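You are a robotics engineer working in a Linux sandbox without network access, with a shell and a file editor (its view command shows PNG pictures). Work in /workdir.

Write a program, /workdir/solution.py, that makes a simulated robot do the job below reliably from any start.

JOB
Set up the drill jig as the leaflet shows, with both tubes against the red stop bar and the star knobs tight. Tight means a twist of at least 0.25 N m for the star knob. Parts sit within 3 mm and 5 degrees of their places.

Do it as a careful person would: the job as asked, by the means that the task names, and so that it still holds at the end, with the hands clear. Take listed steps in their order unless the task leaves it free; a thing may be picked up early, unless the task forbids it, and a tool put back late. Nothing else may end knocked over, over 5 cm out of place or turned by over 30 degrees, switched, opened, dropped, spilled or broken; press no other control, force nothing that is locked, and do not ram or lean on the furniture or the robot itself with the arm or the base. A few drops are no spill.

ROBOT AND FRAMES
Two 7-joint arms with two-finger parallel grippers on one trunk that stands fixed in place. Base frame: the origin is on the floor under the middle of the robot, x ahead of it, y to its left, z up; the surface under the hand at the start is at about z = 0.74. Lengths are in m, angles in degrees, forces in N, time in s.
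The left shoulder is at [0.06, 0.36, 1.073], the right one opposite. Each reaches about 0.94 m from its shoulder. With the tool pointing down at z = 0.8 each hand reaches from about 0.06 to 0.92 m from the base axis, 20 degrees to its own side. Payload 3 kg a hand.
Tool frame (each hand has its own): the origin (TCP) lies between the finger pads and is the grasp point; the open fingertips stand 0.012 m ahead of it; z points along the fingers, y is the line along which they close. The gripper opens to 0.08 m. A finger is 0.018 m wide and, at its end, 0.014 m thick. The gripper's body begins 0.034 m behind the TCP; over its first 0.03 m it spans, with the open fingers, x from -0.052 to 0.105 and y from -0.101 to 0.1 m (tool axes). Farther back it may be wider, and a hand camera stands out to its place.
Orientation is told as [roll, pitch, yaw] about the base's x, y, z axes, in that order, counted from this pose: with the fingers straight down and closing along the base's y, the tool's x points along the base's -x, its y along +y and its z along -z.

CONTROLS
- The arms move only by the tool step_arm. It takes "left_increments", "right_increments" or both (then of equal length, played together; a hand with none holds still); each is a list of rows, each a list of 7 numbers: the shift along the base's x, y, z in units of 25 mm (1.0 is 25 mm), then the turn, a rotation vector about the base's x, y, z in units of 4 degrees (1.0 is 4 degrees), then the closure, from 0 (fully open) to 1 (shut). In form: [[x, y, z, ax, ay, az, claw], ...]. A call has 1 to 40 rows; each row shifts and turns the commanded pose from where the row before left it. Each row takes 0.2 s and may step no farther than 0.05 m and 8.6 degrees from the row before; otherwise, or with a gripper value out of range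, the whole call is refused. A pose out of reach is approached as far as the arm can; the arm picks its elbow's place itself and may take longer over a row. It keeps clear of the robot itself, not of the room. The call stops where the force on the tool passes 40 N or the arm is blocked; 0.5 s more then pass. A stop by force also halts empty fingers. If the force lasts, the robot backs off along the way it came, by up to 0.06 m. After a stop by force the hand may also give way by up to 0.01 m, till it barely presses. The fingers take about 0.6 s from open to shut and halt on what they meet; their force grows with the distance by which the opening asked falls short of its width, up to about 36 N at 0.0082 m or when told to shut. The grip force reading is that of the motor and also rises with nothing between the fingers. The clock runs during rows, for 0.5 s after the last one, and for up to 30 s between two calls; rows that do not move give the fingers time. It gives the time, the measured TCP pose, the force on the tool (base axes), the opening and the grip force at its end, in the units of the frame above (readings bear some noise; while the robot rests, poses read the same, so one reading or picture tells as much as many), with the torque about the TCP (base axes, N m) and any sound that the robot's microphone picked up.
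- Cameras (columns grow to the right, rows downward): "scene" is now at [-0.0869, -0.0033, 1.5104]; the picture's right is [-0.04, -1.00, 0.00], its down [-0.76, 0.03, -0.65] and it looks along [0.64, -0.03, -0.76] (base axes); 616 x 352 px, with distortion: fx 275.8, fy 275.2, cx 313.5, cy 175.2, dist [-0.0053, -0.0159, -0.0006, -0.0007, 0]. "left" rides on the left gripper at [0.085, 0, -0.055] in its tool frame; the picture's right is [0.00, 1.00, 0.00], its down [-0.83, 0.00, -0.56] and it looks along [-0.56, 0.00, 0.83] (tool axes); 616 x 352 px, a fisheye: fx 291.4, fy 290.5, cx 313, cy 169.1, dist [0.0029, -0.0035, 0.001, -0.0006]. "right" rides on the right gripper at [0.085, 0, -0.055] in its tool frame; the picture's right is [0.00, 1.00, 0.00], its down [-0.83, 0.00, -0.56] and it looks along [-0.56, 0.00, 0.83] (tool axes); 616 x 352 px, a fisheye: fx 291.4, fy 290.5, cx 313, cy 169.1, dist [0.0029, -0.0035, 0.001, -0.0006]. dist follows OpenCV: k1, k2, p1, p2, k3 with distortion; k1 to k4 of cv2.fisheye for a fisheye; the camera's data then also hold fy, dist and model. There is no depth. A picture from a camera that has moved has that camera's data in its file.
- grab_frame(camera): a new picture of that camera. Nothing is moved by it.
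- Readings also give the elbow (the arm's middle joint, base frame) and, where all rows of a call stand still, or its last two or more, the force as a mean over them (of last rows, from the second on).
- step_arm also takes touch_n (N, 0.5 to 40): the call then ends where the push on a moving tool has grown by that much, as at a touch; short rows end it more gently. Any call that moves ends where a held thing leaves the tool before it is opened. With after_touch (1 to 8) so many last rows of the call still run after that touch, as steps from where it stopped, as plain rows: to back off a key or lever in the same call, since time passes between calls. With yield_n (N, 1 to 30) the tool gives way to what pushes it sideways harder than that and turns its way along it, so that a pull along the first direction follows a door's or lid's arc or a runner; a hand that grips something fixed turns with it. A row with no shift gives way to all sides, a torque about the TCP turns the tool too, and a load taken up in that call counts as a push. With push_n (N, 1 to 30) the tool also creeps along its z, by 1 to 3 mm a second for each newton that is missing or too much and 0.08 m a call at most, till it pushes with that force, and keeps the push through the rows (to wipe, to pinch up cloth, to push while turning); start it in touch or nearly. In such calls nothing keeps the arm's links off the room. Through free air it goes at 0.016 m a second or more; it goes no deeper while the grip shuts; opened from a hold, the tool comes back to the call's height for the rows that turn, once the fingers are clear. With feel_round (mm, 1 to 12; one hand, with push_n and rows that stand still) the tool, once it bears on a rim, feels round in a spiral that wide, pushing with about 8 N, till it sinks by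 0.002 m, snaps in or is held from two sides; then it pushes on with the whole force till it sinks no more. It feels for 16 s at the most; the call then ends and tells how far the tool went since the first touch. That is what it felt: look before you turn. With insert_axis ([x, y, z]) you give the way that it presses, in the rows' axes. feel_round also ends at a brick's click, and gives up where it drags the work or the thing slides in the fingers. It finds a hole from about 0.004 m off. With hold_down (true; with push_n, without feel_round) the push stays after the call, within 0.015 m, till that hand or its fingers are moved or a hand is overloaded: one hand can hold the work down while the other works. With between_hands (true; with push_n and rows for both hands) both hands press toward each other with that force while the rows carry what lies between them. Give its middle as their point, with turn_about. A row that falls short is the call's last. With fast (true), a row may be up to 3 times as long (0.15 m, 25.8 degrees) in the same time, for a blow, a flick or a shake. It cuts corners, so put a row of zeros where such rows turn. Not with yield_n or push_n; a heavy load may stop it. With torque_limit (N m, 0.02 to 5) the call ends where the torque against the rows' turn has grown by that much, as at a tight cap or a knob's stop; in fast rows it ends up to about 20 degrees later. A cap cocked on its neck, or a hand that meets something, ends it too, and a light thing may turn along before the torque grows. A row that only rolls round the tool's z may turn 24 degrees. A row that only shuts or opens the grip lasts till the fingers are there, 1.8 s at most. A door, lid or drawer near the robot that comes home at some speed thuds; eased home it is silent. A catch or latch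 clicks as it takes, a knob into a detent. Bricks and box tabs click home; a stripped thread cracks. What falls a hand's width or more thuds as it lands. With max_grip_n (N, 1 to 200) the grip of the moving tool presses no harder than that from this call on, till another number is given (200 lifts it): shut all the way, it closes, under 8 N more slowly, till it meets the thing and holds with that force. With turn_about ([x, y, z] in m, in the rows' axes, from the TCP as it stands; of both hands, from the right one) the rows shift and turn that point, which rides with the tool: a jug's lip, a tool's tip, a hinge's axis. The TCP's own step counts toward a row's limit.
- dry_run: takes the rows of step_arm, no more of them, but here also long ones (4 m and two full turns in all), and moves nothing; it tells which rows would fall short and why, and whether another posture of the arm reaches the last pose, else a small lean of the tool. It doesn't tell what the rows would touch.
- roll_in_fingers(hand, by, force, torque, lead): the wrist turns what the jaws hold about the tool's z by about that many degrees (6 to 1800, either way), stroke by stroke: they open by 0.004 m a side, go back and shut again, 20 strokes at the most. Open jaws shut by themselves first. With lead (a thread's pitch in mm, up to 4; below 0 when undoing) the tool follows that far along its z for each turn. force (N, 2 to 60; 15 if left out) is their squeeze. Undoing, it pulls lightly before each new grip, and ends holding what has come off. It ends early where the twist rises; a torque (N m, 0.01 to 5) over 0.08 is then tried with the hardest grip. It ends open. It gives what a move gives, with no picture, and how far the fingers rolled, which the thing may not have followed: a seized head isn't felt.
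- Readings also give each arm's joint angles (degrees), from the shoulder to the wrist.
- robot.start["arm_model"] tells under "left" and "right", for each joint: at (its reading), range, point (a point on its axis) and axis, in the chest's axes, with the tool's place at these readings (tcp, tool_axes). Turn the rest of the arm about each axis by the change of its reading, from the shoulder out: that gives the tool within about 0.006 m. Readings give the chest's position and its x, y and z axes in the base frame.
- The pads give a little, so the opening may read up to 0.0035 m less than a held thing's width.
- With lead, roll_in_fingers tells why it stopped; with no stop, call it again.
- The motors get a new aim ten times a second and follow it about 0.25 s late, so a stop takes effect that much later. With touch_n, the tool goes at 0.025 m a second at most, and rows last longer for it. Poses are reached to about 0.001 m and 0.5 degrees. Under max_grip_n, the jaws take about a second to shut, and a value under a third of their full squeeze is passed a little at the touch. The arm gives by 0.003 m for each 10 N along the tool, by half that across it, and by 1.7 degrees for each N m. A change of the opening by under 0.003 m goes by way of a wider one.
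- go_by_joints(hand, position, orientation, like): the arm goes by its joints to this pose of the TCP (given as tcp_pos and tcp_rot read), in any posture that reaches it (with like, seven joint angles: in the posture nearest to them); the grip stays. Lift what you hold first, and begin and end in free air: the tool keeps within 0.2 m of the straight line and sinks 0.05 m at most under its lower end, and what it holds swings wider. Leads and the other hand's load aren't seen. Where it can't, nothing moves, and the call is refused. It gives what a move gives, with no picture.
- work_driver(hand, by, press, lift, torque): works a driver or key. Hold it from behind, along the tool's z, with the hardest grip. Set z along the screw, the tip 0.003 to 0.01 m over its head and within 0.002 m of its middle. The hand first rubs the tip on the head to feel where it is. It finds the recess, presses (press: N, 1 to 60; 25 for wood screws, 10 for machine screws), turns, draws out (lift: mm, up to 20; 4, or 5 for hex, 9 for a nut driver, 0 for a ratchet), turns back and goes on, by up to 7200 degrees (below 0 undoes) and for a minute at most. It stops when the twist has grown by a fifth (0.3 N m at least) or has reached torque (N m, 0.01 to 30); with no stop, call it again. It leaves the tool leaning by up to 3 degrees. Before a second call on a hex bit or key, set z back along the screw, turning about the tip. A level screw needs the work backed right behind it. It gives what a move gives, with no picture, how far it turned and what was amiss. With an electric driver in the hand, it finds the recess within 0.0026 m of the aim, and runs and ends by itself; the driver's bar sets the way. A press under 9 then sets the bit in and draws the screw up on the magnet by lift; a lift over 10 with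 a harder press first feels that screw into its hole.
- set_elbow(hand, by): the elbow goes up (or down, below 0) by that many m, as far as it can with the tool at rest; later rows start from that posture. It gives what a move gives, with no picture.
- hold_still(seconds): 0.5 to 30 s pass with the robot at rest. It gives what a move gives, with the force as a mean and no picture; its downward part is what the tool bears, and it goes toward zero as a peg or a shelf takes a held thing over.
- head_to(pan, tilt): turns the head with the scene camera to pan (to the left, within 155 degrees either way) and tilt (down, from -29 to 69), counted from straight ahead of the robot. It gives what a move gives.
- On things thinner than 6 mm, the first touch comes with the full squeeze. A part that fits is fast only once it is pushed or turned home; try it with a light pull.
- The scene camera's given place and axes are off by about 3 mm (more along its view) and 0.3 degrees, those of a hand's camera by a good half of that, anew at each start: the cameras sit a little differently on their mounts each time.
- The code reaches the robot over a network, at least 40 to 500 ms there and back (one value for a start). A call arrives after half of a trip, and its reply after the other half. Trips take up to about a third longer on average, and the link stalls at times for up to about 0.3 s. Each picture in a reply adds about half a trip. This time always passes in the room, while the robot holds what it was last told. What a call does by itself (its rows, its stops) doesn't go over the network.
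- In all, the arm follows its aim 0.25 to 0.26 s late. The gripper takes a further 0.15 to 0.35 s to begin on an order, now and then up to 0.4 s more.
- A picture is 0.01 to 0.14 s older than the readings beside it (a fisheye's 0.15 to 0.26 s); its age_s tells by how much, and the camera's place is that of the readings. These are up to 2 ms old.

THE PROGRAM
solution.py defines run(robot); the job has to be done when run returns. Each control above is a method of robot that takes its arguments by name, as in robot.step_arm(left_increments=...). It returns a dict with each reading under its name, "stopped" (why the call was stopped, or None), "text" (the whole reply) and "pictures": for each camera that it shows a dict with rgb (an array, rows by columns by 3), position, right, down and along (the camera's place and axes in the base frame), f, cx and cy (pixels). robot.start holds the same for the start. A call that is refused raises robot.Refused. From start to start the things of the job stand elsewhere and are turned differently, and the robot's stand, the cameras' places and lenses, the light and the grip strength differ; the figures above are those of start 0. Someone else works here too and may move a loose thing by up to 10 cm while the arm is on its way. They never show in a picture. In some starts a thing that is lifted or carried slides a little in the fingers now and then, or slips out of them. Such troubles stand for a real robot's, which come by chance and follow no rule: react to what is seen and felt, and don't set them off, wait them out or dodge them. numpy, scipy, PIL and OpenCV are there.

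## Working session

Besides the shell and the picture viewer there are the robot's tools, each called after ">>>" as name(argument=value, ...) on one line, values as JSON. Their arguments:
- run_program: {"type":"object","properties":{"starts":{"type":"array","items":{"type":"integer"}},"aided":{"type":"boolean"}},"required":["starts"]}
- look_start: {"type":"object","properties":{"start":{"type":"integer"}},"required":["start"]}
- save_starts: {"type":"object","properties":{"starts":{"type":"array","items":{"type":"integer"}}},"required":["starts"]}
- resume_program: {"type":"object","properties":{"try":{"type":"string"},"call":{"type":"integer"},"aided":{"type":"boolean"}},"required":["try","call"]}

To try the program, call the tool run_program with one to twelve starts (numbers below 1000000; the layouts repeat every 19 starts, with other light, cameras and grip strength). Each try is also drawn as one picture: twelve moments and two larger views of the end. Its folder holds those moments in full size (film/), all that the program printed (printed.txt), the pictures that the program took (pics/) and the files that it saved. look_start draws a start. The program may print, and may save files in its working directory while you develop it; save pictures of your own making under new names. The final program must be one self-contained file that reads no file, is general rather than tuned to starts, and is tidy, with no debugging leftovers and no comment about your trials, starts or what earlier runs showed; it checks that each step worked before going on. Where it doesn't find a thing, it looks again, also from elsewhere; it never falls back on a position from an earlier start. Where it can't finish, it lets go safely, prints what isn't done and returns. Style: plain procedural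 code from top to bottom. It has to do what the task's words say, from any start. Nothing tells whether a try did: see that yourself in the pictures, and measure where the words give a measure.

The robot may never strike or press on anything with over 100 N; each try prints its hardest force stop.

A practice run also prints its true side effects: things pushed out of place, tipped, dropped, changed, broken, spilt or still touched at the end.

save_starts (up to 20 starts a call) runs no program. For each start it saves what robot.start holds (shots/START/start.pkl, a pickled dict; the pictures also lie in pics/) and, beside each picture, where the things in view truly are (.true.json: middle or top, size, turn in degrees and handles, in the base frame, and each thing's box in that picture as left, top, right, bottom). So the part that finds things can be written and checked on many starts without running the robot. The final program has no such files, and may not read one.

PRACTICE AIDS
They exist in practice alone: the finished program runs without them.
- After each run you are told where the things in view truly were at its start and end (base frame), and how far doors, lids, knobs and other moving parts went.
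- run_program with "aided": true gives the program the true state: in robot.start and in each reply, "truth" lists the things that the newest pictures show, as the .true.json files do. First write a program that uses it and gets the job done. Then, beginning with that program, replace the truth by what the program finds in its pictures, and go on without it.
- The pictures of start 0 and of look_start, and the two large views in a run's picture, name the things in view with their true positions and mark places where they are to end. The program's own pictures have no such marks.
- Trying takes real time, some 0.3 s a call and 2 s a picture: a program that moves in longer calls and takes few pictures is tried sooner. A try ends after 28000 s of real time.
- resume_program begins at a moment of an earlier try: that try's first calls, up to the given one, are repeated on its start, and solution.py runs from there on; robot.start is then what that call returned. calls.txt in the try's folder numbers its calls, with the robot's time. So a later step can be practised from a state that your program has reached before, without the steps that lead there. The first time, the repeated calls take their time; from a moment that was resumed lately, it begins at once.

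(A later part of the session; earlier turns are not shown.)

```bash
cd /workdir && ls -la . src dev runs my | head -100 && wc -l src/* dev/*.py && cat src/10_geometry.py
```

```text
.:
total 72
drwxr-xr-x  9 agent agent  4096 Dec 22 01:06 .
drwxr-xr-x 22 root  root   4096 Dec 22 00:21 ..
drwxr-xr-x  2 agent agent  4096 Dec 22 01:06 dev
drwxr-xr-x  2 agent agent  4096 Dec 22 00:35 my
drwxr-xr-x  2 agent agent  4096 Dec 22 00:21 pics
drwxr-xr-x 10 agent agent  4096 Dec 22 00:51 runs
drwxr-xr-x 21 agent agent  4096 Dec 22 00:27 shots
-rw-r--r--  1 agent agent 35358 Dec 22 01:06 solution.py
drwxr-xr-x  2 agent agent  4096 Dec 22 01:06 src
drwxr-xr-x  3 agent agent  4096 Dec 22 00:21 start0

dev:
total 100
drwxr-xr-x 2 agent agent  4096 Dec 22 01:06 .
drwxr-xr-x 9 agent agent  4096 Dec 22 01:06 ..
-rwxr-xr-x 1 agent agent   184 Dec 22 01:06 build.sh
-rw-r--r-- 1 agent agent   409 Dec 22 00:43 cal3.pkl
-rw-r--r-- 1 agent agent  1676 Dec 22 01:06 exp_survey.py
-rw-r--r-- 1 agent agent  5470 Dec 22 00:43 fit.py
-rw-r--r-- 1 agent agent 35358 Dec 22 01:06 sol.py
-rw-r--r-- 1 agent agent   758 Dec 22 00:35 t1.py
-rw-r--r-- 1 agent agent  1072 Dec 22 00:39 t2.py
-rw-r--r-- 1 agent agent   930 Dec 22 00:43 t3.py
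-rw-r--r-- 1 agent agent   824 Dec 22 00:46 t4.py
-rw-r--r-- 1 agent agent  3229 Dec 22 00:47 t5.py
-rw-r--r-- 1 agent agent   474 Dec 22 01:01 t6.py
-rw-r--r-- 1 agent agent  1425 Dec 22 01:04 t7.py
-rw-r--r-- 1 agent agent  3014 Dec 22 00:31 vis.py
-rw-r--r-- 1 agent agent  2631 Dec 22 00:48 xlib.py

my:
total 15660
drwxr-xr-x 2 agent agent    4096 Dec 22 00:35 .
drwxr-xr-x 9 agent agent    4096 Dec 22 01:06 ..
-rw-r--r-- 1 agent agent  807467 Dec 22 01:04 a.png
-rw-r--r-- 1 agent agent 2439548 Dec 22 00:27 all_a.png
-rw-r--r-- 1 agent agent 2440769 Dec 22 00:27 all_b.png
-rw-r--r-- 1 agent agent 2287464 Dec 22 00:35 b.png
-rw-r--r-- 1 agent agent 2019575 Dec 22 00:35 c.png
-rw-r--r-- 1 agent agent 1881023 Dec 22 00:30 leaf_all.png
-rw-r--r-- 1 agent agent 3120505 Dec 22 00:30 leaf_c.png
-rw-r--r-- 1 agent agent 1015028 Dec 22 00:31 o.png

runs:
total 40
drwxr-xr-x 10 agent agent 4096 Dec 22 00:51 .
drwxr-xr-x  9 agent agent 4096 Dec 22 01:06 ..
drwxr-xr-x  3 agent agent 4096 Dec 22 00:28 002_start3
drwxr-xr-x  4 agent agent 4096 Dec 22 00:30 003_start3
drwxr-xr-x  4 agent agent 4096 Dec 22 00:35 004_start3
drwxr-xr-x  4 agent agent 4096 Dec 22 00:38 005_start3
drwxr-xr-x  4 agent agent 4096 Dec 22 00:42 006_start3
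drwxr-xr-x  4 agent agent 4096 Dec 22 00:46 007_start3
drwxr-xr-x  4 agent agent 4096 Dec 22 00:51 008_start3
drwxr-xr-x  4 agent agent 4096 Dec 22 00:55 009_start3

src:
total 48
drwxr-xr-x 2 agent agent  4096 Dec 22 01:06 .
drwxr-xr-x 9 agent agent  4096 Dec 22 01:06 ..
-rw-r--r-- 1 agent agent  9914 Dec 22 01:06 10_geometry.py
-rw-r--r-- 1 agent agent 11266 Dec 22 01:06 20_camera.py
-rw-r--r-- 1 agent agent  8496 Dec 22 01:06 30_arm.py
-rw-r--r-- 1 agent agent  4006 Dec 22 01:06 40_setup.py
  236 src/10_geometry.py
  207 src/20_camera.py
  204 src/30_arm.py
   75 src/40_setup.py
   26 dev/exp_survey.py
   92 dev/fit.py
  748 dev/sol.py
   15 dev/t1.py
   17 dev/t2.py
   15 dev/t3.py
   12 dev/t4.py
   42 dev/t5.py
   10 dev/t6.py
   24 dev/t7.py
   55 dev/vis.py
   50 dev/xlib.py
 1828 total
"""Sets up the drill jig as its leaflet shows.

Order: four saddles, stop bar, two tubes, two straps, two black bushes, two brass bushes, two
star knobs. Things are found by fitting their known shapes to camera pictures. Poses are 4 x 4
matrices in metres; shapes are given in millimetres.
"""
import itertools
import math

import cv2
import numpy as np
from scipy.spatial import ConvexHull
from scipy.spatial.transform import Rotation

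MM = 0.001
HANDS = ("left", "right")
SIDE = {"left": 1, "right": -1}
DOWN = np.diag([-1.0, 1.0, -1.0, 1.0])

# What the program knows at the moment: the last readings, calibration, and the things found.
world = {}


# ---------------------------------------------------------------------------- poses

def shift(x=0.0, y=0.0, z=0.0):
    pose = np.eye(4)
    pose[:3, 3] = x, y, z
    return pose


def spin(vector):
    """The pose turned by a rotation vector in radians."""
    pose = np.eye(4)
    pose[:3, :3] = cv2.Rodrigues(np.asarray(vector, float))[0]
    return pose


def turn(axis, degrees):
    return spin(np.eye(3)["xyz".index(axis)] * math.radians(degrees))


def inverse(pose):
    return np.linalg.inv(pose)


def apply(pose, points):
    return points @ pose[:3, :3].T + pose[:3, 3]


def placed_at(pose, place):
    pose = pose.copy()
    pose[:3, 3] = place
    return pose


def turn_between(a, b):
    """The rotation vector in degrees (base axes) that takes pose a to pose b."""
    return Rotation.from_matrix(b[:3, :3] @ a[:3, :3].T).as_rotvec(degrees=True)


def length(vector):
    return float(np.linalg.norm(vector))


def unit(vectors):
    return vectors / (np.linalg.norm(vectors, axis=-1, keepdims=True) + 1e-12)


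def angle(a, b):
    return math.degrees(math.acos(np.clip(unit(a) @ unit(b), -1, 1)))


def heading(vector):
    return math.degrees(math.atan2(vector[1], vector[0]))


# ---------------------------------------------------------------------------- shapes

def prism(outline, low, high, axis=2, smooth=False):
    """An outline drawn out along an axis: its edges, and the planes of its convex hull."""
    outline = np.array(outline, float)
    following = np.roll(outline, -1, 0)
    if np.sum(outline[:, 0] * following[:, 1] - outline[:, 1] * following[:, 0]) < 0:
        outline = outline[::-1]
    axes = np.roll(np.eye(3), 2 - axis, axis=0)
    foot, top = (np.c_[outline, np.full(len(outline), z)] @ axes * MM for z in (low, high))
    run = np.roll(foot, -1, 0) - foot
    walls = unit(np.cross(run, axes[2]))
    edges = []
    for i, wall in enumerate(walls):
        edges.append((foot[i], foot[i] + run[i], wall, -axes[2], False))
        edges.append((top[i], top[i] + run[i], wall, axes[2], False))
        edges.append((foot[i], top[i], wall, walls[i - 1], smooth))
    hull = ConvexHull(outline * MM).equations
    return {"edges": edges, "corners": np.vstack([foot, top]),
            "normals": np.vstack([hull[:, :2] @ axes[:2], -axes[2], axes[2]]),
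            "offsets": np.r_[-hull[:, 2], -low * MM, high * MM]}


def block(x0, x1, y0, y1, z0, z1):
    return prism([(x0, y0), (x1, y0), (x1, y1), (x0, y1)], z0, z1)


def circle(a, b, radius, sides, lobe=0.0):
    around = np.arange(sides) * 2 * np.pi / sides
    radius = radius + lobe * np.cos(6 * around)
    return np.c_[a + radius * np.cos(around), b + radius * np.sin(around)]


def rod(a, b, radius, low, high, axis=2, sides=24):
    return prism(circle(a, b, radius, sides), low, high, axis, smooth=True)


def rim(outline, level, axis=2, facing=1):
    """A line on a flat face, such as the mouth of a hole."""
    axes = np.roll(np.eye(3), 2 - axis, axis=0)
    points = np.c_[outline, np.full(len(outline), level)] @ axes * MM
    normal = facing * axes[2]
    return {"edges": [(points[i - 1], points[i], normal, normal, False) for i in range(len(points))]}


def inside(solids, points):
    found = np.zeros(len(points), bool)
    for solid in solids:
        found |= (points @ solid["normals"].T < solid["offsets"]).all(1)
    return found


def hidden(solids, eye, points):
    """Which points the solids hide from the eye."""
    found = np.zeros(len(points), bool)
    ways = unit(eye - points)
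    for solid in solids:
        room = solid["offsets"] - 0.2 * MM - points @ solid["normals"].T
        slope = ways @ solid["normals"].T
        slope[np.abs(slope) < 1e-9] = 1e-9
        crossing = room / slope
        found |= np.where(slope < 0, crossing, 0).max(1).clip(0) < np.where(slope > 0, crossing, 9).min(1)
    return found


def shape(pieces, spacing=2.0):
    """Solids and rims as one shape, with points spread along the edges that can be seen."""
    solids = [piece for piece in pieces if "normals" in piece]
    samples = []
    for piece in pieces:
        rows = []
        for start, end, face_a, face_b, smooth in piece["edges"]:
            count = max(1, round(length(end - start) / MM / spacing))
            rows += [np.r_[start + (i + 0.5) / count * (end - start), unit(end - start), face_a, face_b, smooth]
                     for i in range(count)]
        rows = np.array(rows)
        if "normals" in piece:
            others = [solid for solid in solids if solid is not piece]
            points, a, b = rows[:, :3], rows[:, 6:9], rows[:, 9:12]
            rows = rows[~(inside(others, points + (a - b) * 0.1 * MM) | inside(others, points + (b - a) * 0.1 * MM))]
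        samples.append(rows)
    rows = np.vstack(samples)
    corners = np.vstack([solid["corners"] for solid in solids])
    middle = (corners.min(0) + corners.max(0)) / 2
    return {"points": rows[:, :3], "ways": rows[:, 3:6], "face_a": rows[:, 6:9], "face_b": rows[:, 9:12],
            "smooth": rows[:, 12] > 0, "solids": solids, "corners": corners, "middle": middle,
            "radius": np.linalg.norm(corners - middle, axis=1).max()}


def skin(solids, spacing):
    """Points all over the surface of the solids."""
    points = []
    for solid in solids:
        for a, b, c in solid["corners"][ConvexHull(solid["corners"]).simplices]:
            count = math.ceil(max(length(b - a), length(c - a), length(c - b)) / (spacing * MM))
            points += [a + (i * (b - a) + j * (c - a)) / count
                       for i in range(count + 1) for j in range(count + 1 - i)]
    points = np.array(points)
    corners = np.vstack([solid["corners"] for solid in solids])
    return np.vstack([corners, points[np.unique(np.round(points / (spacing * MM)), axis=0, return_index=True)[1]]])


def eyelets(apart):
    return [piece for y in (-apart, apart) for piece in (rod(0, y, 6.75, 0, 8), rim(circle(0, y, 3.5, 12), 8))]


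# A part's z points up as it sits in the jig and its y runs along its length.
BUSH = shape([rod(0, 0, 9.2, 11.5, 23), rod(0, 0, 5.8, 0, 11.5), rim(circle(0, 0, 3, 12), 23)])
SHAPES = {
    "saddle": shape([prism([(0, 0), (15 * s, 0), (15 * s, 30), (13.5 * s, 30), (0, 16.5)], -12, 12, 0)
                     for s in (1, -1)] + eyelets(20.6)),
    "stop bar": shape([block(-8, 8, -50, 50, 0, 44.5)] + eyelets(55.6), 3),
    "tube": shape([rod(0, 0, 12.5, -100, 100, 1, 32), rim(circle(0, 0, 10.5, 24), 100, 1),
                   rim(circle(0, 0, 10.5, 24), -100, 1, -1)], 4),
    "strap": shape([block(-13, 13, -49, 49, 4, 16)]
                   + [prism([(a * s, 0), (b * s, 0), (c * s, 4), (a * s, 4)], -13, 13, 0)
                      for s in (1, -1) for a, b, c in ((49, 44.6, 40.6), (19, 23.4, 27.4))]
                   + [rim(circle(0, y, radius, 16), level, 2, facing) for level, facing in ((16, 1), (4, -1))
                      for y, radius in ((-34, 6.3), (0, 4.3), (34, 6.3))], 3),
    "black bush": BUSH,
    "brass bush": BUSH,
    "star knob": shape([prism(circle(0, 0, 17.4, 48, 1.15), 25, 34.5, smooth=True),
                        prism(circle(0, 0, 15.6, 48, 1.05), 34.5, 37, smooth=True), rod(0, 0, 7, 0, 25)]),
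}

# The base plate has its origin in the middle of its top face, and its y points to the stop bar.
PLATE_THICKNESS = 16
PLATE = shape([block(-80, 80, -145, 145, -PLATE_THICKNESS, 0)]
              + [rod(0, y, 4, 0, 70, sides=16) for y in (-42, 42)]
              + [rod(x * s, y, 2.5, 0, 11, sides=10) for s in (1, -1)
                 for x, y in ((13.4, 80), (54.6, 80), (13.4, -80), (54.6, -80), (55.6, 108.5))]
              + [rod(70 * s, 135 * t, 6, 0, 4, sides=12) for s in (1, -1) for t in (1, -1)], 4)
SMALL_RACK = shape([block(-50, 10, -89, 89, 0, 5), block(10, 50, -89, 89, 0, 15)]
                   + [rim(circle(30, y, 6.5, 12), 15) for y in (-75, -25, 25, 75)]
                   + [rod(-31, y, 3, 5, 17, sides=8) for y in (-40, 40)]
                   + [rod(-35, y, 5, 5, 8, sides=12) for y in (-77, 77)], 5)
TUBE_RACK = shape([block(-56, 56, -68, 68, 0, 4)] + [rod(x, 0, 4.5, 4, 7, sides=12) for x in (-49, 49)]
                  + [piece for y in (-65, 54) for piece in
                     [block(-53, 53, y, y + 11, 4, 14)]
                     + [block(x0, x1, y, y + 11, 14, 27) for x0, x1 in ((-53, -42), (-18, 18), (42, 53))]], 5)


def fingers(opening):
    half = opening / MM / 2
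    return [prism([(s * half, 12.3), (s * (half + 14.5), 12.3), (s * (half + 14.5), -4.5), (s * half, -4.5)],
                  -9, 9, 0) for s in (1, -1)] + [
            prism([(s * (half + 4), -4.5), (s * (half + 14.5), 10), (s * (half + 26), -21), (s * (half + 26), -35),
                   (s * (half + 4), -35)], -10.5, 10.5, 0) for s in (1, -1)]


# The gripper's body, the box on its back, the camera and the wrist, in the tool frame.
HAND_BODY = [prism([(-34, -19), (-34, 19), (-100, 32), (-126, 32), (-126, -32), (-100, -32)], -103, 103, 1),
             block(-53, -25, -19, 19, -82, -41),
             prism([(-46, 92), (-65, 106), (-80, 87), (-60, 72)], -15, 15, 1),
             rod(0, 0, 46, -200, -105, sides=12), block(-30, 30, 0, 92, -162, -116)]
CAMERA_PLACE = np.array([0.085, 0.0, -0.055])
CAMERA_VIEW = np.array([-0.562, 0.0, 0.827])
```

```bash
cd /workdir && cat src/20_camera.py src/30_arm.py
```

```text
# ---------------------------------------------------------------------------- pictures

def project(picture, points):
    """Pixel places of points given in the base frame."""
    x, y, z = np.moveaxis((points - picture["pose"][:3, 3]) @ picture["pose"][:3, :3], -1, 0)
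    k = picture["dist"]
    if picture["model"] == "fisheye":
        off = np.hypot(x, y) + 1e-12
        theta = np.arctan2(off, z)
        t2 = theta * theta
        scale = theta * (1 + t2 * (k[0] + t2 * (k[1] + t2 * (k[2] + t2 * k[3])))) / off
        u, v = x * scale, y * scale
    else:
        a, b = x / np.maximum(z, MM), y / np.maximum(z, MM)
        r2 = np.minimum(a * a + b * b, 3)
        scale = 1 + r2 * (k[0] + r2 * (k[1] + r2 * k[4]))
        u = a * scale + 2 * k[2] * a * b + k[3] * (r2 + 2 * a * a)
        v = b * scale + k[2] * (r2 + 2 * b * b) + 2 * k[3] * a * b
    return np.stack([picture["cx"] + picture["f"] * u, picture["cy"] + picture["fy"] * v], -1)


def sample(image, pixels, how=cv2.INTER_LINEAR):
    """The image's values at pixel places of any layout; zero outside the image."""
    flat = pixels.reshape(-1, 2).astype(np.float32)
    padded = np.vstack([flat, np.zeros((-len(flat) % 256, 2), np.float32)]).reshape(-1, 256, 2)
    values = cv2.remap(image, padded, None, how)
    return values.reshape(-1, *image.shape[2:])[:len(flat)].reshape(*pixels.shape[:-1], *image.shape[2:])


def silhouette(picture, solids, pose, grow=0):
    mask = np.zeros(picture["rgb"].shape[:2], np.uint8)
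    for solid in solids:
        half = len(solid["corners"]) // 2
        ends = [np.arange(2 * half), np.r_[np.roll(np.arange(half), 1), np.roll(np.arange(half), 1) + half]]
        corners = apply(pose, solid["corners"])
        lines = [(corners[ends[0]], corners[ends[1]]), (corners[:half], corners[half:])]
        points = np.vstack([a + (b - a) * s for a, b in lines for s in np.arange(6) / 6])
        points = points[(points - picture["pose"][:3, 3]) @ picture["pose"][:3, 2] > 0]
        if len(points):
            cv2.fillConvexPoly(mask, cv2.convexHull(np.round(project(picture, points) * 8).astype(np.int32)), 1, shift=3)
    if grow:
        mask = cv2.dilate(mask, cv2.getStructuringElement(cv2.MORPH_ELLIPSE, (2 * grow + 1,) * 2))
    return mask > 0


def develop(raw, camera):
    """A picture with its corrected pose, its edge and colour maps, and the area free of the hand."""
    picture = {key: raw[key] for key in ("rgb", "f", "fy", "cx", "cy", "dist", "model")}
    given = np.eye(4)
    given[:3] = np.array([raw["right"], raw["down"], raw["along"], raw["position"]]).T
    picture.update(camera=camera, given=given, pose=world["bias"][camera] @ given @ world["mount"][camera])
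    rows, columns = np.indices(raw["rgb"].shape[:2])
    free = (np.minimum(rows, rows.max() - rows) > 3) & (np.minimum(columns, columns.max() - columns) > 3)
    if camera in HANDS:
        free &= np.hypot(columns - raw["cx"], rows - raw["cy"]) < raw["f"]
        free &= ~silhouette(picture, fingers(opening(camera)) + HAND_BODY[:1], tool_pose(camera), 3)
    picture["free"] = free.astype(np.float32)
    return analyse(picture)


def analyse(picture):
    rgb = picture["rgb"].astype(np.float32)
    picture["tone"] = tone = 100 * np.log(rgb + 25)
    soft = cv2.GaussianBlur(tone, (0, 0), 0.6)
    gx, gy = (cv2.Sobel(soft, cv2.CV_32F, *order) / 8 for order in ((1, 0), (0, 1)))
    tensor = np.dstack([(gx * gx - gy * gy).sum(2), (2 * gx * gy).sum(2), (gx * gx + gy * gy).sum(2)])
    tensor = cv2.GaussianBlur(tensor, (0, 0), 0.8)
    picture["edges"] = tensor[..., :2] / (tensor[..., 2:] + 25) * picture["free"][..., None]

    # Colours are measured against the bench's wood, which takes out the light and the colour cast.
    logs = np.log(cv2.GaussianBlur(rgb, (0, 0), 0.8) + 6)
    colour = np.dstack([logs[..., 0] - logs[..., 1], logs[..., 1] - logs[..., 2], logs.mean(2)])
    wood = ((np.abs(colour[..., 0] - 0.27) < 0.17) & (np.abs(colour[..., 1] - 0.45) < 0.25)
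            & (colour[..., 2] > 3.8) & (picture["free"] > 0))
    if wood.mean() > 0.08:
        world["wood"][picture["camera"]] = np.median(colour[wood], axis=0)
    reference = world["wood"].get(picture["camera"], np.array([0.25, 0.42, 4.6]))
    picture["colour"] = (colour - reference).astype(np.float32)
    return picture


def ramp(values, zero, one):
    return np.clip((values - zero) / (one - zero), 0, 1)


def colour_map(picture, name):
    """How much each pixel looks like the named material, from 0 to 1."""
    if name not in picture:
        red, yellow, light = np.moveaxis(picture["colour"], -1, 0)
        grey = ramp(yellow, -0.1, -0.24) * ramp(np.abs(red + 0.2), 0.45, 0.3)
        picture[name] = picture["free"] * {
            "wood": lambda: ramp(np.abs(red), 0.16, 0.08) * ramp(np.abs(yellow), 0.22, 0.12),
            "red": lambda: ramp(red, 0.25, 0.45),
            "blue": lambda: ramp(red, -0.5, -0.7) * ramp(yellow, -0.4, -0.55),
            "grey": lambda: grey,
            "steel": lambda: grey * ramp(light, -0.9, -0.6),
            "white": lambda: grey * ramp(light, -0.05, 0.15),
            "black": lambda: ramp(light, -0.35, -0.6) * ramp(yellow, -0.02, -0.17) * ramp(np.abs(red + 0.15), 0.5, 0.3),
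            "brass": lambda: ramp(yellow, 0.05, 0.22) * ramp(np.abs(red), 0.3, 0.2),
        }[name]().astype(np.float32)
    return picture[name]


# ---------------------------------------------------------------------------- fitting shapes to pictures

def seen_edges(picture, form, pose, cover=()):
    """The shape's edge points in view: places, pixels, outward pixel normals, and which lie on the outline."""
    eye = picture["pose"][:3, 3]
    local_eye = apply(inverse(pose), eye)
    front_a, front_b = (np.sum((local_eye - form["points"]) * form[face], 1) > 0 for face in ("face_a", "face_b"))
    chosen = np.nonzero(np.where(form["smooth"], front_a != front_b, front_a | front_b))[0]
    chosen = chosen[~hidden(form["solids"], local_eye, form["points"][chosen])]
    points = apply(pose, form["points"][chosen])
    keep = np.ones(len(points), bool)
    for other, other_pose in cover:
        back = inverse(other_pose)
        keep &= ~hidden(other["solids"], apply(back, eye), apply(back, points))
    chosen, points = chosen[keep], points[keep]
    pixels = project(picture, points)
    along = project(picture, points + form["ways"][chosen] @ pose[:3, :3].T * 0.2 * MM) - pixels
    normals = unit(np.c_[-along[:, 1], along[:, 0]])
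    outward = (form["face_a"][chosen] + form["face_b"][chosen]) @ pose[:3, :3].T
    flip = np.sum((project(picture, points + outward * 0.2 * MM) - pixels) * normals, 1) < 0
    normals[flip] *= -1
    return points, pixels, normals, (front_a != front_b)[chosen]


def nearest_edges(picture, pixels, normals, reach):
    """How far along each normal the picture's edge lies, and how far it can be trusted."""
    steps = np.arange(-reach - 1, reach + 1.01, 0.5)
    line = pixels[:, None] + steps[None, :, None] * normals[:, None]
    across = np.c_[-normals[:, 1], normals[:, 0]][:, None]
    profile = sum(sample(picture["tone"], line + s * across, cv2.INTER_CUBIC) for s in (-1, 0, 1)) / 3
    slope = np.linalg.norm(profile[:, 2:] - profile[:, :-2], axis=2)
    middle = slope[:, 1:-1]
    merit = middle * (middle >= slope[:, 2:]) * (middle >= slope[:, :-2]) * np.exp(-0.5 * (steps[2:-2] / reach) ** 2)
    best, row = merit.argmax(1), np.arange(len(pixels))
    before, peak, after = slope[row, best], slope[row, best + 1], slope[row, best + 2]
    offset = steps[best + 2] + 0.25 * np.clip((before - after) / (before - 2 * peak + after - 1e-6), -1, 1)
    usable = sample(picture["free"], pixels + offset[:, None] * normals) > 0.99
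    return offset, ramp(peak, 2, 14) * usable * (merit.max(1) > 0)


def edge_equations(picture, form, pose, reach, cover):
    """Weighted equations between small shifts of the shape's points and the edges in the picture."""
    points, pixels, normals, _ = seen_edges(picture, form, pose, cover)
    usable = sample(picture["free"], pixels) > 0.99 if len(points) else np.zeros(0, bool)
    if not usable.any():
        return np.zeros((0, 3)), np.zeros((0, 3)), np.zeros(0), np.zeros(0)
    points, pixels, normals = points[usable], pixels[usable], normals[usable]
    offset, trust = nearest_edges(picture, pixels, normals, reach)
    gains = np.stack([np.sum((project(picture, points + step * 0.1 * MM) - pixels) * normals, 1) * 10
                      for step in np.eye(3)], 1)
    return points, gains, offset, trust


def motion_gains(points, gains, centre, axes):
    """Pixels per millimetre along, and per degree about, three axes through a centre."""
    return np.c_[gains @ axes, np.cross(points - centre, gains) @ axes / MM * math.radians(1)]


def moved(pose, centre, axes, motion):
    return shift(*(centre + axes @ motion[:3] * MM)) @ spin(np.radians(axes @ motion[3:])) @ shift(*-centre) @ pose


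def solve(rows, offset, trust, reach, spread, so_far):
    """One robust step; spread tells how far each unknown may be expected to move in all."""
    stiffness = np.diag(4 / (np.asarray(spread, float) + 1e-4) ** 2)
    step = np.zeros(len(so_far))
    for scale in (reach, reach / 2, reach / 4, reach / 4):
        weighted = rows.T * (trust / (1 + ((offset - rows @ step) / scale) ** 2))
        step = np.linalg.solve(weighted @ rows + stiffness, weighted @ offset - stiffness @ so_far)
    return step


def align(pictures, form, pose, spread, reaches=(4, 3, 2, 2), axes=np.eye(3), cover=()):
    """Moves the pose onto the edges in the pictures. Spread: mm along and degrees about the axes."""
    total = np.zeros(6)
    for reach in reaches:
        centre = apply(pose, form["middle"])
        points, gains, offset, trust = (np.concatenate(part) for part in
                                        zip(*[edge_equations(p, form, pose, reach, cover) for p in pictures]))
        step = solve(motion_gains(points, gains, centre, axes), offset, trust, reach, spread, total)
        pose = moved(pose, centre, axes, step)
        total += step
    return pose


def likeness(picture, form, pose, material, offsets=np.zeros((1, 3)), cover=()):
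    """For each offset of the pose: how well edges and colour agree, and the share that is in view."""
    _, pixels, normals, outline = seen_edges(picture, form, pose, cover)
    if outline.sum() < 8:
        return np.zeros((3, len(offsets)))
    if len(offsets) > 1:
        pixels, normals, outline = (part[::len(outline) // 120 + 1] for part in (pixels, normals, outline))
    centre = apply(pose, form["middle"])
    pixels = pixels + (project(picture, centre + offsets) - project(picture, centre))[:, None]
    doubled = np.c_[normals[:, 0] ** 2 - normals[:, 1] ** 2, 2 * normals[:, 0] * normals[:, 1]]
    weight = np.where(outline, 1.0, 0.5) * (sample(picture["free"], pixels) > 0.99)
    edge = np.sum(np.sum(sample(picture["edges"], pixels) * doubled, 2) * weight, 1) / (weight.sum(1) + 5)
    paint = colour_map(picture, material)
    inner, outer = (sample(paint, pixels + s * normals) for s in (-2.5, 3.0))
    share = weight * outline
    colour = np.sum((inner - 0.6 * outer) * share, 1) / (share.sum(1) + 3)
    return np.array([edge, colour, (weight > 0).mean(1)])


# ---------------------------------------------------------------------------- readings and simple moves

def order(control, **arguments):
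    """Calls one of the robot's controls and keeps its readings."""
    reply = getattr(world["robot"], control)(**arguments)
    if "left_tcp_pos" in reply:
        world["reading"] = reply
    return reply


def tool_pose(hand):
    pose = shift(*world["reading"][hand + "_tcp_pos"])
    pose[:3, :3] = Rotation.from_euler("xyz", world["reading"][hand + "_tcp_rot"], degrees=True).as_matrix()
    return world["bias"][hand] @ pose @ DOWN


def opening(hand):
    return world["reading"][hand + "_opening"]


def joints(hand):
    return np.array(world["reading"][hand + "_joint angles"])


def take_picture(camera):
    return develop(order("grab_frame", camera=camera)["pictures"][camera], camera)


def row(hand, move=(0, 0, 0), rotation=(0, 0, 0)):
    return [float(v) for v in (*np.divide(move, 0.025), *np.divide(rotation, 4), world["claw"][hand])]


def rows_through(hand, poses, stride=0.04):
    rows, here = [], tool_pose(hand)
    for pose in poses:
        move, rotation = pose[:3, 3] - here[:3, 3], turn_between(here, pose)
        count = max(1, math.ceil(length(move) / stride), math.ceil(length(rotation) / 8))
        rows += [row(hand, move / count, rotation / count)] * count
        here = pose
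    return rows


def play(hand, rows, **options):
    """Runs the rows; returns why they were stopped, or None."""
    for first in range(0, len(rows), 40):
        stopped = order("step_arm", **{hand + "_increments": rows[first:first + 40]}, **options)["stopped"]
        if stopped:
            return stopped
    return None


def arrived(hand, pose, within=6 * MM):
    here = tool_pose(hand)
    return length(here[:3, 3] - pose[:3, 3]) < within and length(turn_between(here, pose)) < 3


def glide(hand, *poses, stride=0.04, rest=0, **options):
    """Moves in straight lines through the poses; tells whether the last one was reached."""
    stopped = play(hand, rows_through(hand, poses, stride) + [row(hand)] * rest, **options)
    return not stopped and arrived(hand, poses[-1])


def settle(hand, pose, within=0.6 * MM, tries=5):
    """Takes out the millimetre or two by which a move misses its aim."""
    for _ in range(tries):
        here = tool_pose(hand)
        miss, twist = pose[:3, 3] - here[:3, 3], turn_between(here, pose)
        if length(miss[:2]) < within and abs(miss[2]) < 2 * within and length(twist) < 0.6:
            break
        if length(miss) > 0.01 or length(twist) > 5 or play(hand, [row(hand, 0.7 * miss, 0.7 * twist)]):
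            break


def set_opening(hand, width):
    world["claw"][hand] = float(np.clip(1 - width / 0.08, 0, 1))
    play(hand, [row(hand)] * 2)


def in_reach(hand, *poses):
    rows, here = [], tool_pose(hand)
    for pose in poses:
        rows += [row(hand, (pose[:3, 3] - here[:3, 3]) / 2, turn_between(here, pose) / 2)] * 2
        here = pose
    try:
        return "every row is in reach" in order("dry_run", **{hand + "_increments": rows})
    except world["robot"].Refused:
        return False


# ---------------------------------------------------------------------------- the arm's postures

def arm_chain(hand, angles):
    """For rows of joint angles: the tool's axes and place, and each joint's axis and place."""
    arm = world["arms"][hand]
    rotation, offset = np.tile(np.eye(3), (len(angles), 1, 1)), np.zeros((len(angles), 3)) + world["chest"]
    axes, points = [], []
    for axis, point, change in zip(unit(np.array(arm["axis"])), arm["point"], np.radians(angles - arm["at"]).T):
        axes.append(rotation @ axis)
        points.append(rotation @ point + offset)
        cross = np.cross(np.eye(3), axis)
        rotation = rotation @ (np.eye(3) + np.sin(change)[:, None, None] * cross
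                               + (1 - np.cos(change))[:, None, None] * (cross @ cross))
        offset = points[-1] - rotation @ point
    return (rotation @ np.transpose(arm["tool_axes"]), rotation @ arm["tcp"] + offset,
            np.stack(axes, 1), np.stack(points, 1))


def reach_from(hand, poses, angles):
    """Bends each row of joint angles toward its pose; returns them and what they miss in metres."""
    low, high = np.transpose(world["arms"][hand]["range"])
    for _ in range(40):
        rotation, place, axes, points = arm_chain(hand, angles)
        twist = Rotation.from_matrix(poses[:, :3, :3] @ rotation.transpose(0, 2, 1)).as_rotvec()
        miss = np.c_[poses[:, :3, 3] - place, 0.2 * twist]
        gains = np.concatenate([np.cross(axes, place[:, None] - points), 0.2 * axes], 2)
        gains *= np.where((angles <= low + 3) | (angles >= high - 3), 0.2, 1)[..., None]
        step = gains @ np.linalg.solve(gains.transpose(0, 2, 1) @ gains + 2e-4 * np.eye(6), miss[..., None])
        step = np.degrees(step[..., 0])
        angles = np.clip(angles + step / np.maximum(1, np.abs(step).max(1, keepdims=True) / 20), low + 3, high - 3)
    return angles, np.linalg.norm(miss, axis=1)


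def postures(hand, poses):
    """The easiest joint angles for each pose, and their strain (infinite when out of reach)."""
    poses = np.array(poses)
    arm = world["arms"][hand]
    low, high = np.transpose(arm["range"])
    shoulder = np.array(arm["point"][0]) + world["chest"]
    away = poses[:, :3, 3] - shoulder
    bearing = np.degrees(np.arctan2(away[:, 1], away[:, 0])) * arm["axis"][0][2]
    seeds = []
    for swing, roll in itertools.product((0, -50, 50), (-130, -45, 40)):
        seed = np.tile([0.0, 15, swing, 125, 0, 40, roll], (len(poses), 1))
        seed[:, 0] = bearing - swing
        seeds.append(seed)
    angles, miss = reach_from(hand, np.tile(poses, (len(seeds), 1, 1)), np.vstack(seeds))
    rotation, place, _, points = arm_chain(hand, angles)
    room = np.minimum(angles - low, high - angles)
    stretch = np.linalg.norm(points[:, 4] - shoulder, axis=1)
    strain = (3 * (ramp(room, 25, 3) ** 2).sum(1) + 3 * ramp(stretch, 0.69, 0.72) ** 2
              + (angles[:, 2] / 70) ** 2 + (angles[:, 4] / 80) ** 2)
    wrist_room = np.minimum(*[points_room(p) for p in (points[:, 4], 0.7 * points[:, 4] + 0.3 * points[:, 3])])
    strain[(miss > MM) | (stretch > 0.714) | (wrist_room < 0.075)] = np.inf
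    strain, angles = strain.reshape(len(seeds), -1), angles.reshape(len(seeds), -1, 7)
    best, each = strain.argmin(0), np.arange(len(poses))
    return angles[best, each], strain[best, each]


def swing_to(hand, pose, like):
    """Goes to the pose by the joints, in a posture like the given one."""
    angles = reach_from(hand, pose[None], like[None])[0][0]
    aim = inverse(world["bias"][hand]) @ pose @ DOWN
    try:
        order("go_by_joints", hand=hand, position=aim[:3, 3].tolist(), like=angles.tolist(),
              orientation=Rotation.from_matrix(aim[:3, :3]).as_euler("xyz", degrees=True).tolist())
    except world["robot"].Refused:
        return False
    return arrived(hand, pose)


def staging(pose, height):
    """The pose raised to the height and drawn back from the leaflet, where the hand can swing freely."""
    x, y, z = pose[:3, 3]
    return placed_at(pose, (min(x, world["plate"][0, 3] + 0.04), y, max(z, height)))


def withdraw(hand, height):
    here = tool_pose(hand)
    stage = staging(here, height)
    if not arrived(hand, stage):
        glide(hand, placed_at(here, (*here[:2, 3], stage[2, 3])), stage)


def go_to(hand, pose, like=None):
    """Takes the hand to the pose by a way above everything on the bench."""
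    if like is None:
        angles, strain = postures(hand, [pose])
        if not np.isfinite(strain[0]):
            return False
        like = angles[0]
    make_way(hand)
    height = world["table"] + 0.2
    withdraw(hand, height)
    stage = staging(pose, height)
    return swing_to(hand, stage, like) and glide(hand, placed_at(pose, (*pose[:2, 3], stage[2, 3])), pose, rest=2)


def park(hand):
    home = placed_at(DOWN, (0.42, 0.5 * SIDE[hand], 1.06))
    if not arrived(hand, home, 0.03):
        withdraw(hand, world["table"] + 0.24)
        if not swing_to(hand, home, postures(hand, [home])[0][0]):
            glide(hand, home)


def make_way(hand):
    park("right" if hand == "left" else "left")


def viewing(place, distance, attitude):
    """The tool pose with that attitude whose camera looks at the place from the distance."""
    return placed_at(attitude, place - attitude[:3, :3] @ (CAMERA_PLACE + distance * CAMERA_VIEW))
```

```bash
cd /workdir && cat src/40_setup.py dev/exp_survey.py dev/build.sh dev/vis.py
```

```text
# ---------------------------------------------------------------------------- the plate and the cameras

def grid(reach, step, heights=(0,)):
    span = np.arange(-reach, reach + step / 2, step)
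    return np.array(list(itertools.product(span, span, heights))) * MM


def spot_plate():
    """The plate's rough pose from the scene camera: a dark rectangle with wood all round it."""
    picture = take_picture("scene")
    xs, ys = np.arange(0.1, 1.1, 0.005), np.arange(-0.6, 0.6, 0.005)
    floor = np.stack([*np.meshgrid(xs, ys, indexing="ij"), np.full((len(xs), len(ys)), world["table"] + 0.012)], -1)
    dark, wood = (sample(colour_map(picture, name), project(picture, floor)) for name in ("black", "wood"))
    best = (0.0, None)
    for yaw in range(-40, 41, 4):
        x, y, _ = np.moveaxis(grid(200, 5).reshape(81, 81, 3) @ turn("z", yaw)[:3, :3], -1, 0)
        beyond = np.maximum(np.abs(x) - 0.08, np.abs(y) - 0.145)
        face, ring = ((zone / zone.sum()).astype(np.float32) for zone in (beyond < 0, (beyond > 0.005) & (beyond < 0.03)))
        score = cv2.filter2D(dark - wood, -1, face) + cv2.filter2D(wood - dark, -1, ring)
        i, j = np.unravel_index(score.argmax(), score.shape)
        if score[i, j] > best[0]:
            best = (score[i, j], shift(xs[i], ys[j], world["table"] + PLATE_THICKNESS * MM) @ turn("z", yaw))
    if best[0] < 0.9:
        return None
    return align([picture], PLATE, best[1], (20, 20, 0, 0, 0, 5), (3, 2, 2))


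def calibrate(hand):
    """Looks at the plate from several sides to learn where it is and how the camera sits on the hand."""
    plate, pictures = world["plate"], []
    for yaw, pitch, distance in ((0, 25, 0.25), (-90, -5, 0.24), (-170, 5, 0.25), (70, 15, 0.24)):
        attitude = placed_at(plate, 0) @ turn("z", yaw * SIDE[hand]) @ turn("y", pitch) @ DOWN
        if go_to(hand, viewing(plate[:3, 3], distance, attitude)):
            play(hand, [row(hand)] * 2)
            pictures.append(take_picture(hand))
    if len(pictures) < 3:
        return None
    offsets = grid(16, 2)
    plate = shift(*offsets[sum(likeness(p, PLATE, plate, "grey", offsets)[:2].sum(0) for p in pictures).argmax()]) @ plate
    total = np.zeros(12)
    for reach in (8, 6, 4, 3, 2, 2, 1.5):
        rows, misses, trusts = [], [], []
        for picture in pictures:
            points, gains, offset, trust = edge_equations(picture, PLATE, plate, reach, ())
            rows.append(np.c_[motion_gains(points, gains, plate[:3, 3], np.eye(3)),
                              -motion_gains(points, gains, picture["pose"][:3, 3], picture["pose"][:3, :3])])
            misses.append(offset)
            trusts.append(trust)
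        step = solve(np.vstack(rows), np.concatenate(misses), np.concatenate(trusts), reach,
                     (20, 20, 10, 0.1, 0.1, 5, 2, 2, 2, 0.1, 0.1, 0.1), total)
        total += step
        plate = moved(plate, plate[:3, 3], np.eye(3), step[:6])
        world["mount"][hand] = world["mount"][hand] @ shift(*step[6:9] * MM) @ spin(np.radians(step[9:]))
        for picture in pictures:
            picture["pose"] = world["bias"][hand] @ picture["given"] @ world["mount"][hand]
    if np.mean([likeness(picture, PLATE, plate, "grey")[0] for picture in pictures]) < 0.35:
        return None
    return plate


def survey(hand, places, distance=0.3):
    """Pictures from above of places on the bench."""
    pictures = []
    for place in places:
        poses = [viewing(np.r_[place[:2], world["table"]], distance, turn("z", yaw) @ turn("y", pitch) @ DOWN)
                 for pitch in (25, 12, 0, -10) for yaw in (0, -25 * SIDE[hand])]
        angles, strain = postures(hand, poses)
        strain = strain + 0.3 * np.arange(len(poses)) + [np.inf if clearance(pose, 0.08) < 6 else 0 for pose in poses]
        for i in np.argsort(strain)[:2]:
            if np.isfinite(strain[i]) and go_to(hand, poses[i], angles[i]):
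                pictures.append(take_picture(hand))
                break
    return pictures


import pickle
def points_room(p): return p[:,2]-world["table"]
def clearance(pose,o): return 10
def slim(p): return {k:p[k] for k in ("rgb","f","fy","cx","cy","dist","model","camera","given","pose","free")}
def run(robot):
    world.update(robot=robot, reading=robot.start, arms=robot.start["arm_model"], chest=np.array(robot.start["chest position"]),
                 claw={h: 0.0 for h in HANDS}, wood={}, table=0.74, plate=shift(1, 0, 0.74),
                 bias={c: np.eye(4) for c in HANDS + ("scene",)}, mount={c: np.eye(4) for c in HANDS + ("scene",)})
    log=[]
    global take_picture
    tp=take_picture
    def take_picture(c):
        p=tp(c); log.append(p); return p
    for h in HANDS: park(h)
    world["plate"]=spot_plate(); print('rough',np.round(world["plate"][:3,3]*1000,1),heading(world["plate"][:3,0]))
    for h in HANDS:
        plate=calibrate(h); print(h,np.round(plate[:3,3]*1000,1),round(heading(plate[:3,0]),2),np.round(world["mount"][h][:3,3]*1000,1),np.round(turn_between(np.eye(4),world["mount"][h]),2))
        if h=='left': world["plate"]=plate; world["table"]=plate[2,3]-0.016
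        else:
            world["bias"][h]=shift(*(world["plate"][:3,3]-plate[:3,3]))
            for p in log:
                if p["camera"]==h: p["pose"]=world["bias"][h]@p["pose"]
        n=len(log)
        survey(h,[apply(world["plate"],np.array([x,y*SIDE[h],0])) for x,y in ((-0.13,0.1),(0.12,0.1),(0.12,0.36),(-0.13,0.36))])
        print('survey',len(log)-n,world["reading"]["t"])
    pickle.dump(dict(pics=[slim(p) for p in log],world={k:v for k,v in world.items() if k not in("robot","reading")},truth=robot.start.get("truth")),open('survey.pkl','wb'))
#!/bin/bash
# usage: build.sh [extra files...]
cd /workdir; cat src/*.py "$@" > solution.py; python3 -c "import ast;ast.parse(open('solution.py').read())" && cp solution.py dev/sol.py
import numpy as np, cv2, pickle, json
def project(pic,P):
    P=np.asarray(P,float); d=P-np.asarray(pic['position'])
    x=d@np.asarray(pic['right']); y=d@np.asarray(pic['down']); z=d@np.asarray(pic['along'])
    k=pic['dist']
    if pic['model']=='fisheye':
        r=np.hypot(x,y)+1e-12; th=np.arctan2(r,z); t2=th*th
        s=th*(1+t2*(k[0]+t2*(k[1]+t2*(k[2]+t2*k[3]))))/r
        u,v=x*s,y*s
    else:
        z=np.maximum(z,1e-3); a,b=x/z,y/z; r2=np.minimum(a*a+b*b,3); g=1+r2*(k[0]+r2*(k[1]+r2*k[4]))
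        u=a*g+2*k[2]*a*b+k[3]*(r2+2*a*a); v=b*g+k[2]*(r2+2*b*b)+2*k[3]*a*b
    return np.stack([pic['cx']+pic['f']*u,pic['cy']+pic['fy']*v],-1)
def rays(pic,uv):
    uv=np.asarray(uv,float); u=(uv[...,0]-pic['cx'])/pic['f']; v=(uv[...,1]-pic['cy'])/pic['fy']; k=pic['dist']
    if pic['model']=='fisheye':
        rd=np.hypot(u,v)+1e-12; th=rd.copy()
        for _ in range(5):
            t2=th*th; th=rd/(1+t2*(k[0]+t2*(k[1]+t2*(k[2]+t2*k[3]))))
        x,y,z=u/rd*np.sin(th),v/rd*np.sin(th),np.cos(th)
    else:
        a,b=u.copy(),v.copy()
        for _ in range(6):
            r2=a*a+b*b; g=1+r2*(k[0]+r2*(k[1]+r2*k[4]))
            a,b=(u-2*k[2]*a*b-k[3]*(r2+2*a*a))/g,(v-k[2]*(r2+2*b*b)-2*k[3]*a*b)/g
        n=np.sqrt(a*a+b*b+1); x,y,z=a/n,b/n,1/n
    return x[...,None]*pic['right']+y[...,None]*pic['down']+z[...,None]*pic['along']
def on_plane(pic,uv,z):
    d=rays(pic,uv); c=np.asarray(pic['position']); return c+d*((z-c[2])/d[...,2])[...,None]
def ortho(pic,c,half,res,z,grid=None):
    hx,hy=half if np.ndim(half) else (half,half)
    xs=c[0]+hx-np.arange(int(2*hx/res))*res; ys=c[1]+hy-np.arange(int(2*hy/res))*res
    P=np.stack([*np.meshgrid(xs,ys,indexing='ij'),np.full((len(xs),len(ys)),z)],-1)
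    uv=project(pic,P).astype(np.float32)
    im=cv2.remap(np.ascontiguousarray(pic['rgb'][:,:,::-1]),uv[...,0],uv[...,1],cv2.INTER_CUBIC)
    if grid:
        for x in np.arange(np.ceil(xs[-1]/grid)*grid,xs[0],grid):
            i=int(round((xs[0]-x)/res)); cv2.line(im,(0,i),(12,i),(0,255,255),1); cv2.putText(im,'%.0f'%(x*1000),(14,i+4),0,0.35,(0,255,255),1)
            for y in np.arange(np.ceil(ys[-1]/grid)*grid,ys[0],grid):
                j=int(round((ys[0]-y)/res)); cv2.circle(im,(j,i),1,(0,255,0),-1)
        for y in np.arange(np.ceil(ys[-1]/grid)*grid,ys[0],grid):
            j=int(round((ys[0]-y)/res)); cv2.line(im,(j,0),(j,10),(0,255,255),1); cv2.putText(im,'%.0f'%(y*1000),(j-10,22),0,0.35,(0,255,255),1)
    return im
def load(p): return pickle.load(open(p,'rb'))
def truths(i):
    T={}
    for c in ['scene','left','right']:
        for t in json.load(open(f'/workdir/shots/{i}/pics/000_{c}.true.json'))['things']:
            T[(t['name'],tuple(t['centre']))]=t
    return list(T.values())
def tile(ims,n):
    h=max(i.shape[0] for i in ims); w=max(i.shape[1] for i in ims)
    ims=[cv2.copyMakeBorder(i,0,h-i.shape[0],0,w-i.shape[1],0) for i in ims]
    while len(ims)%n: ims.append(ims[0]*0)
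    return np.vstack([np.hstack(ims[i:i+n]) for i in range(0,len(ims),n)])
```

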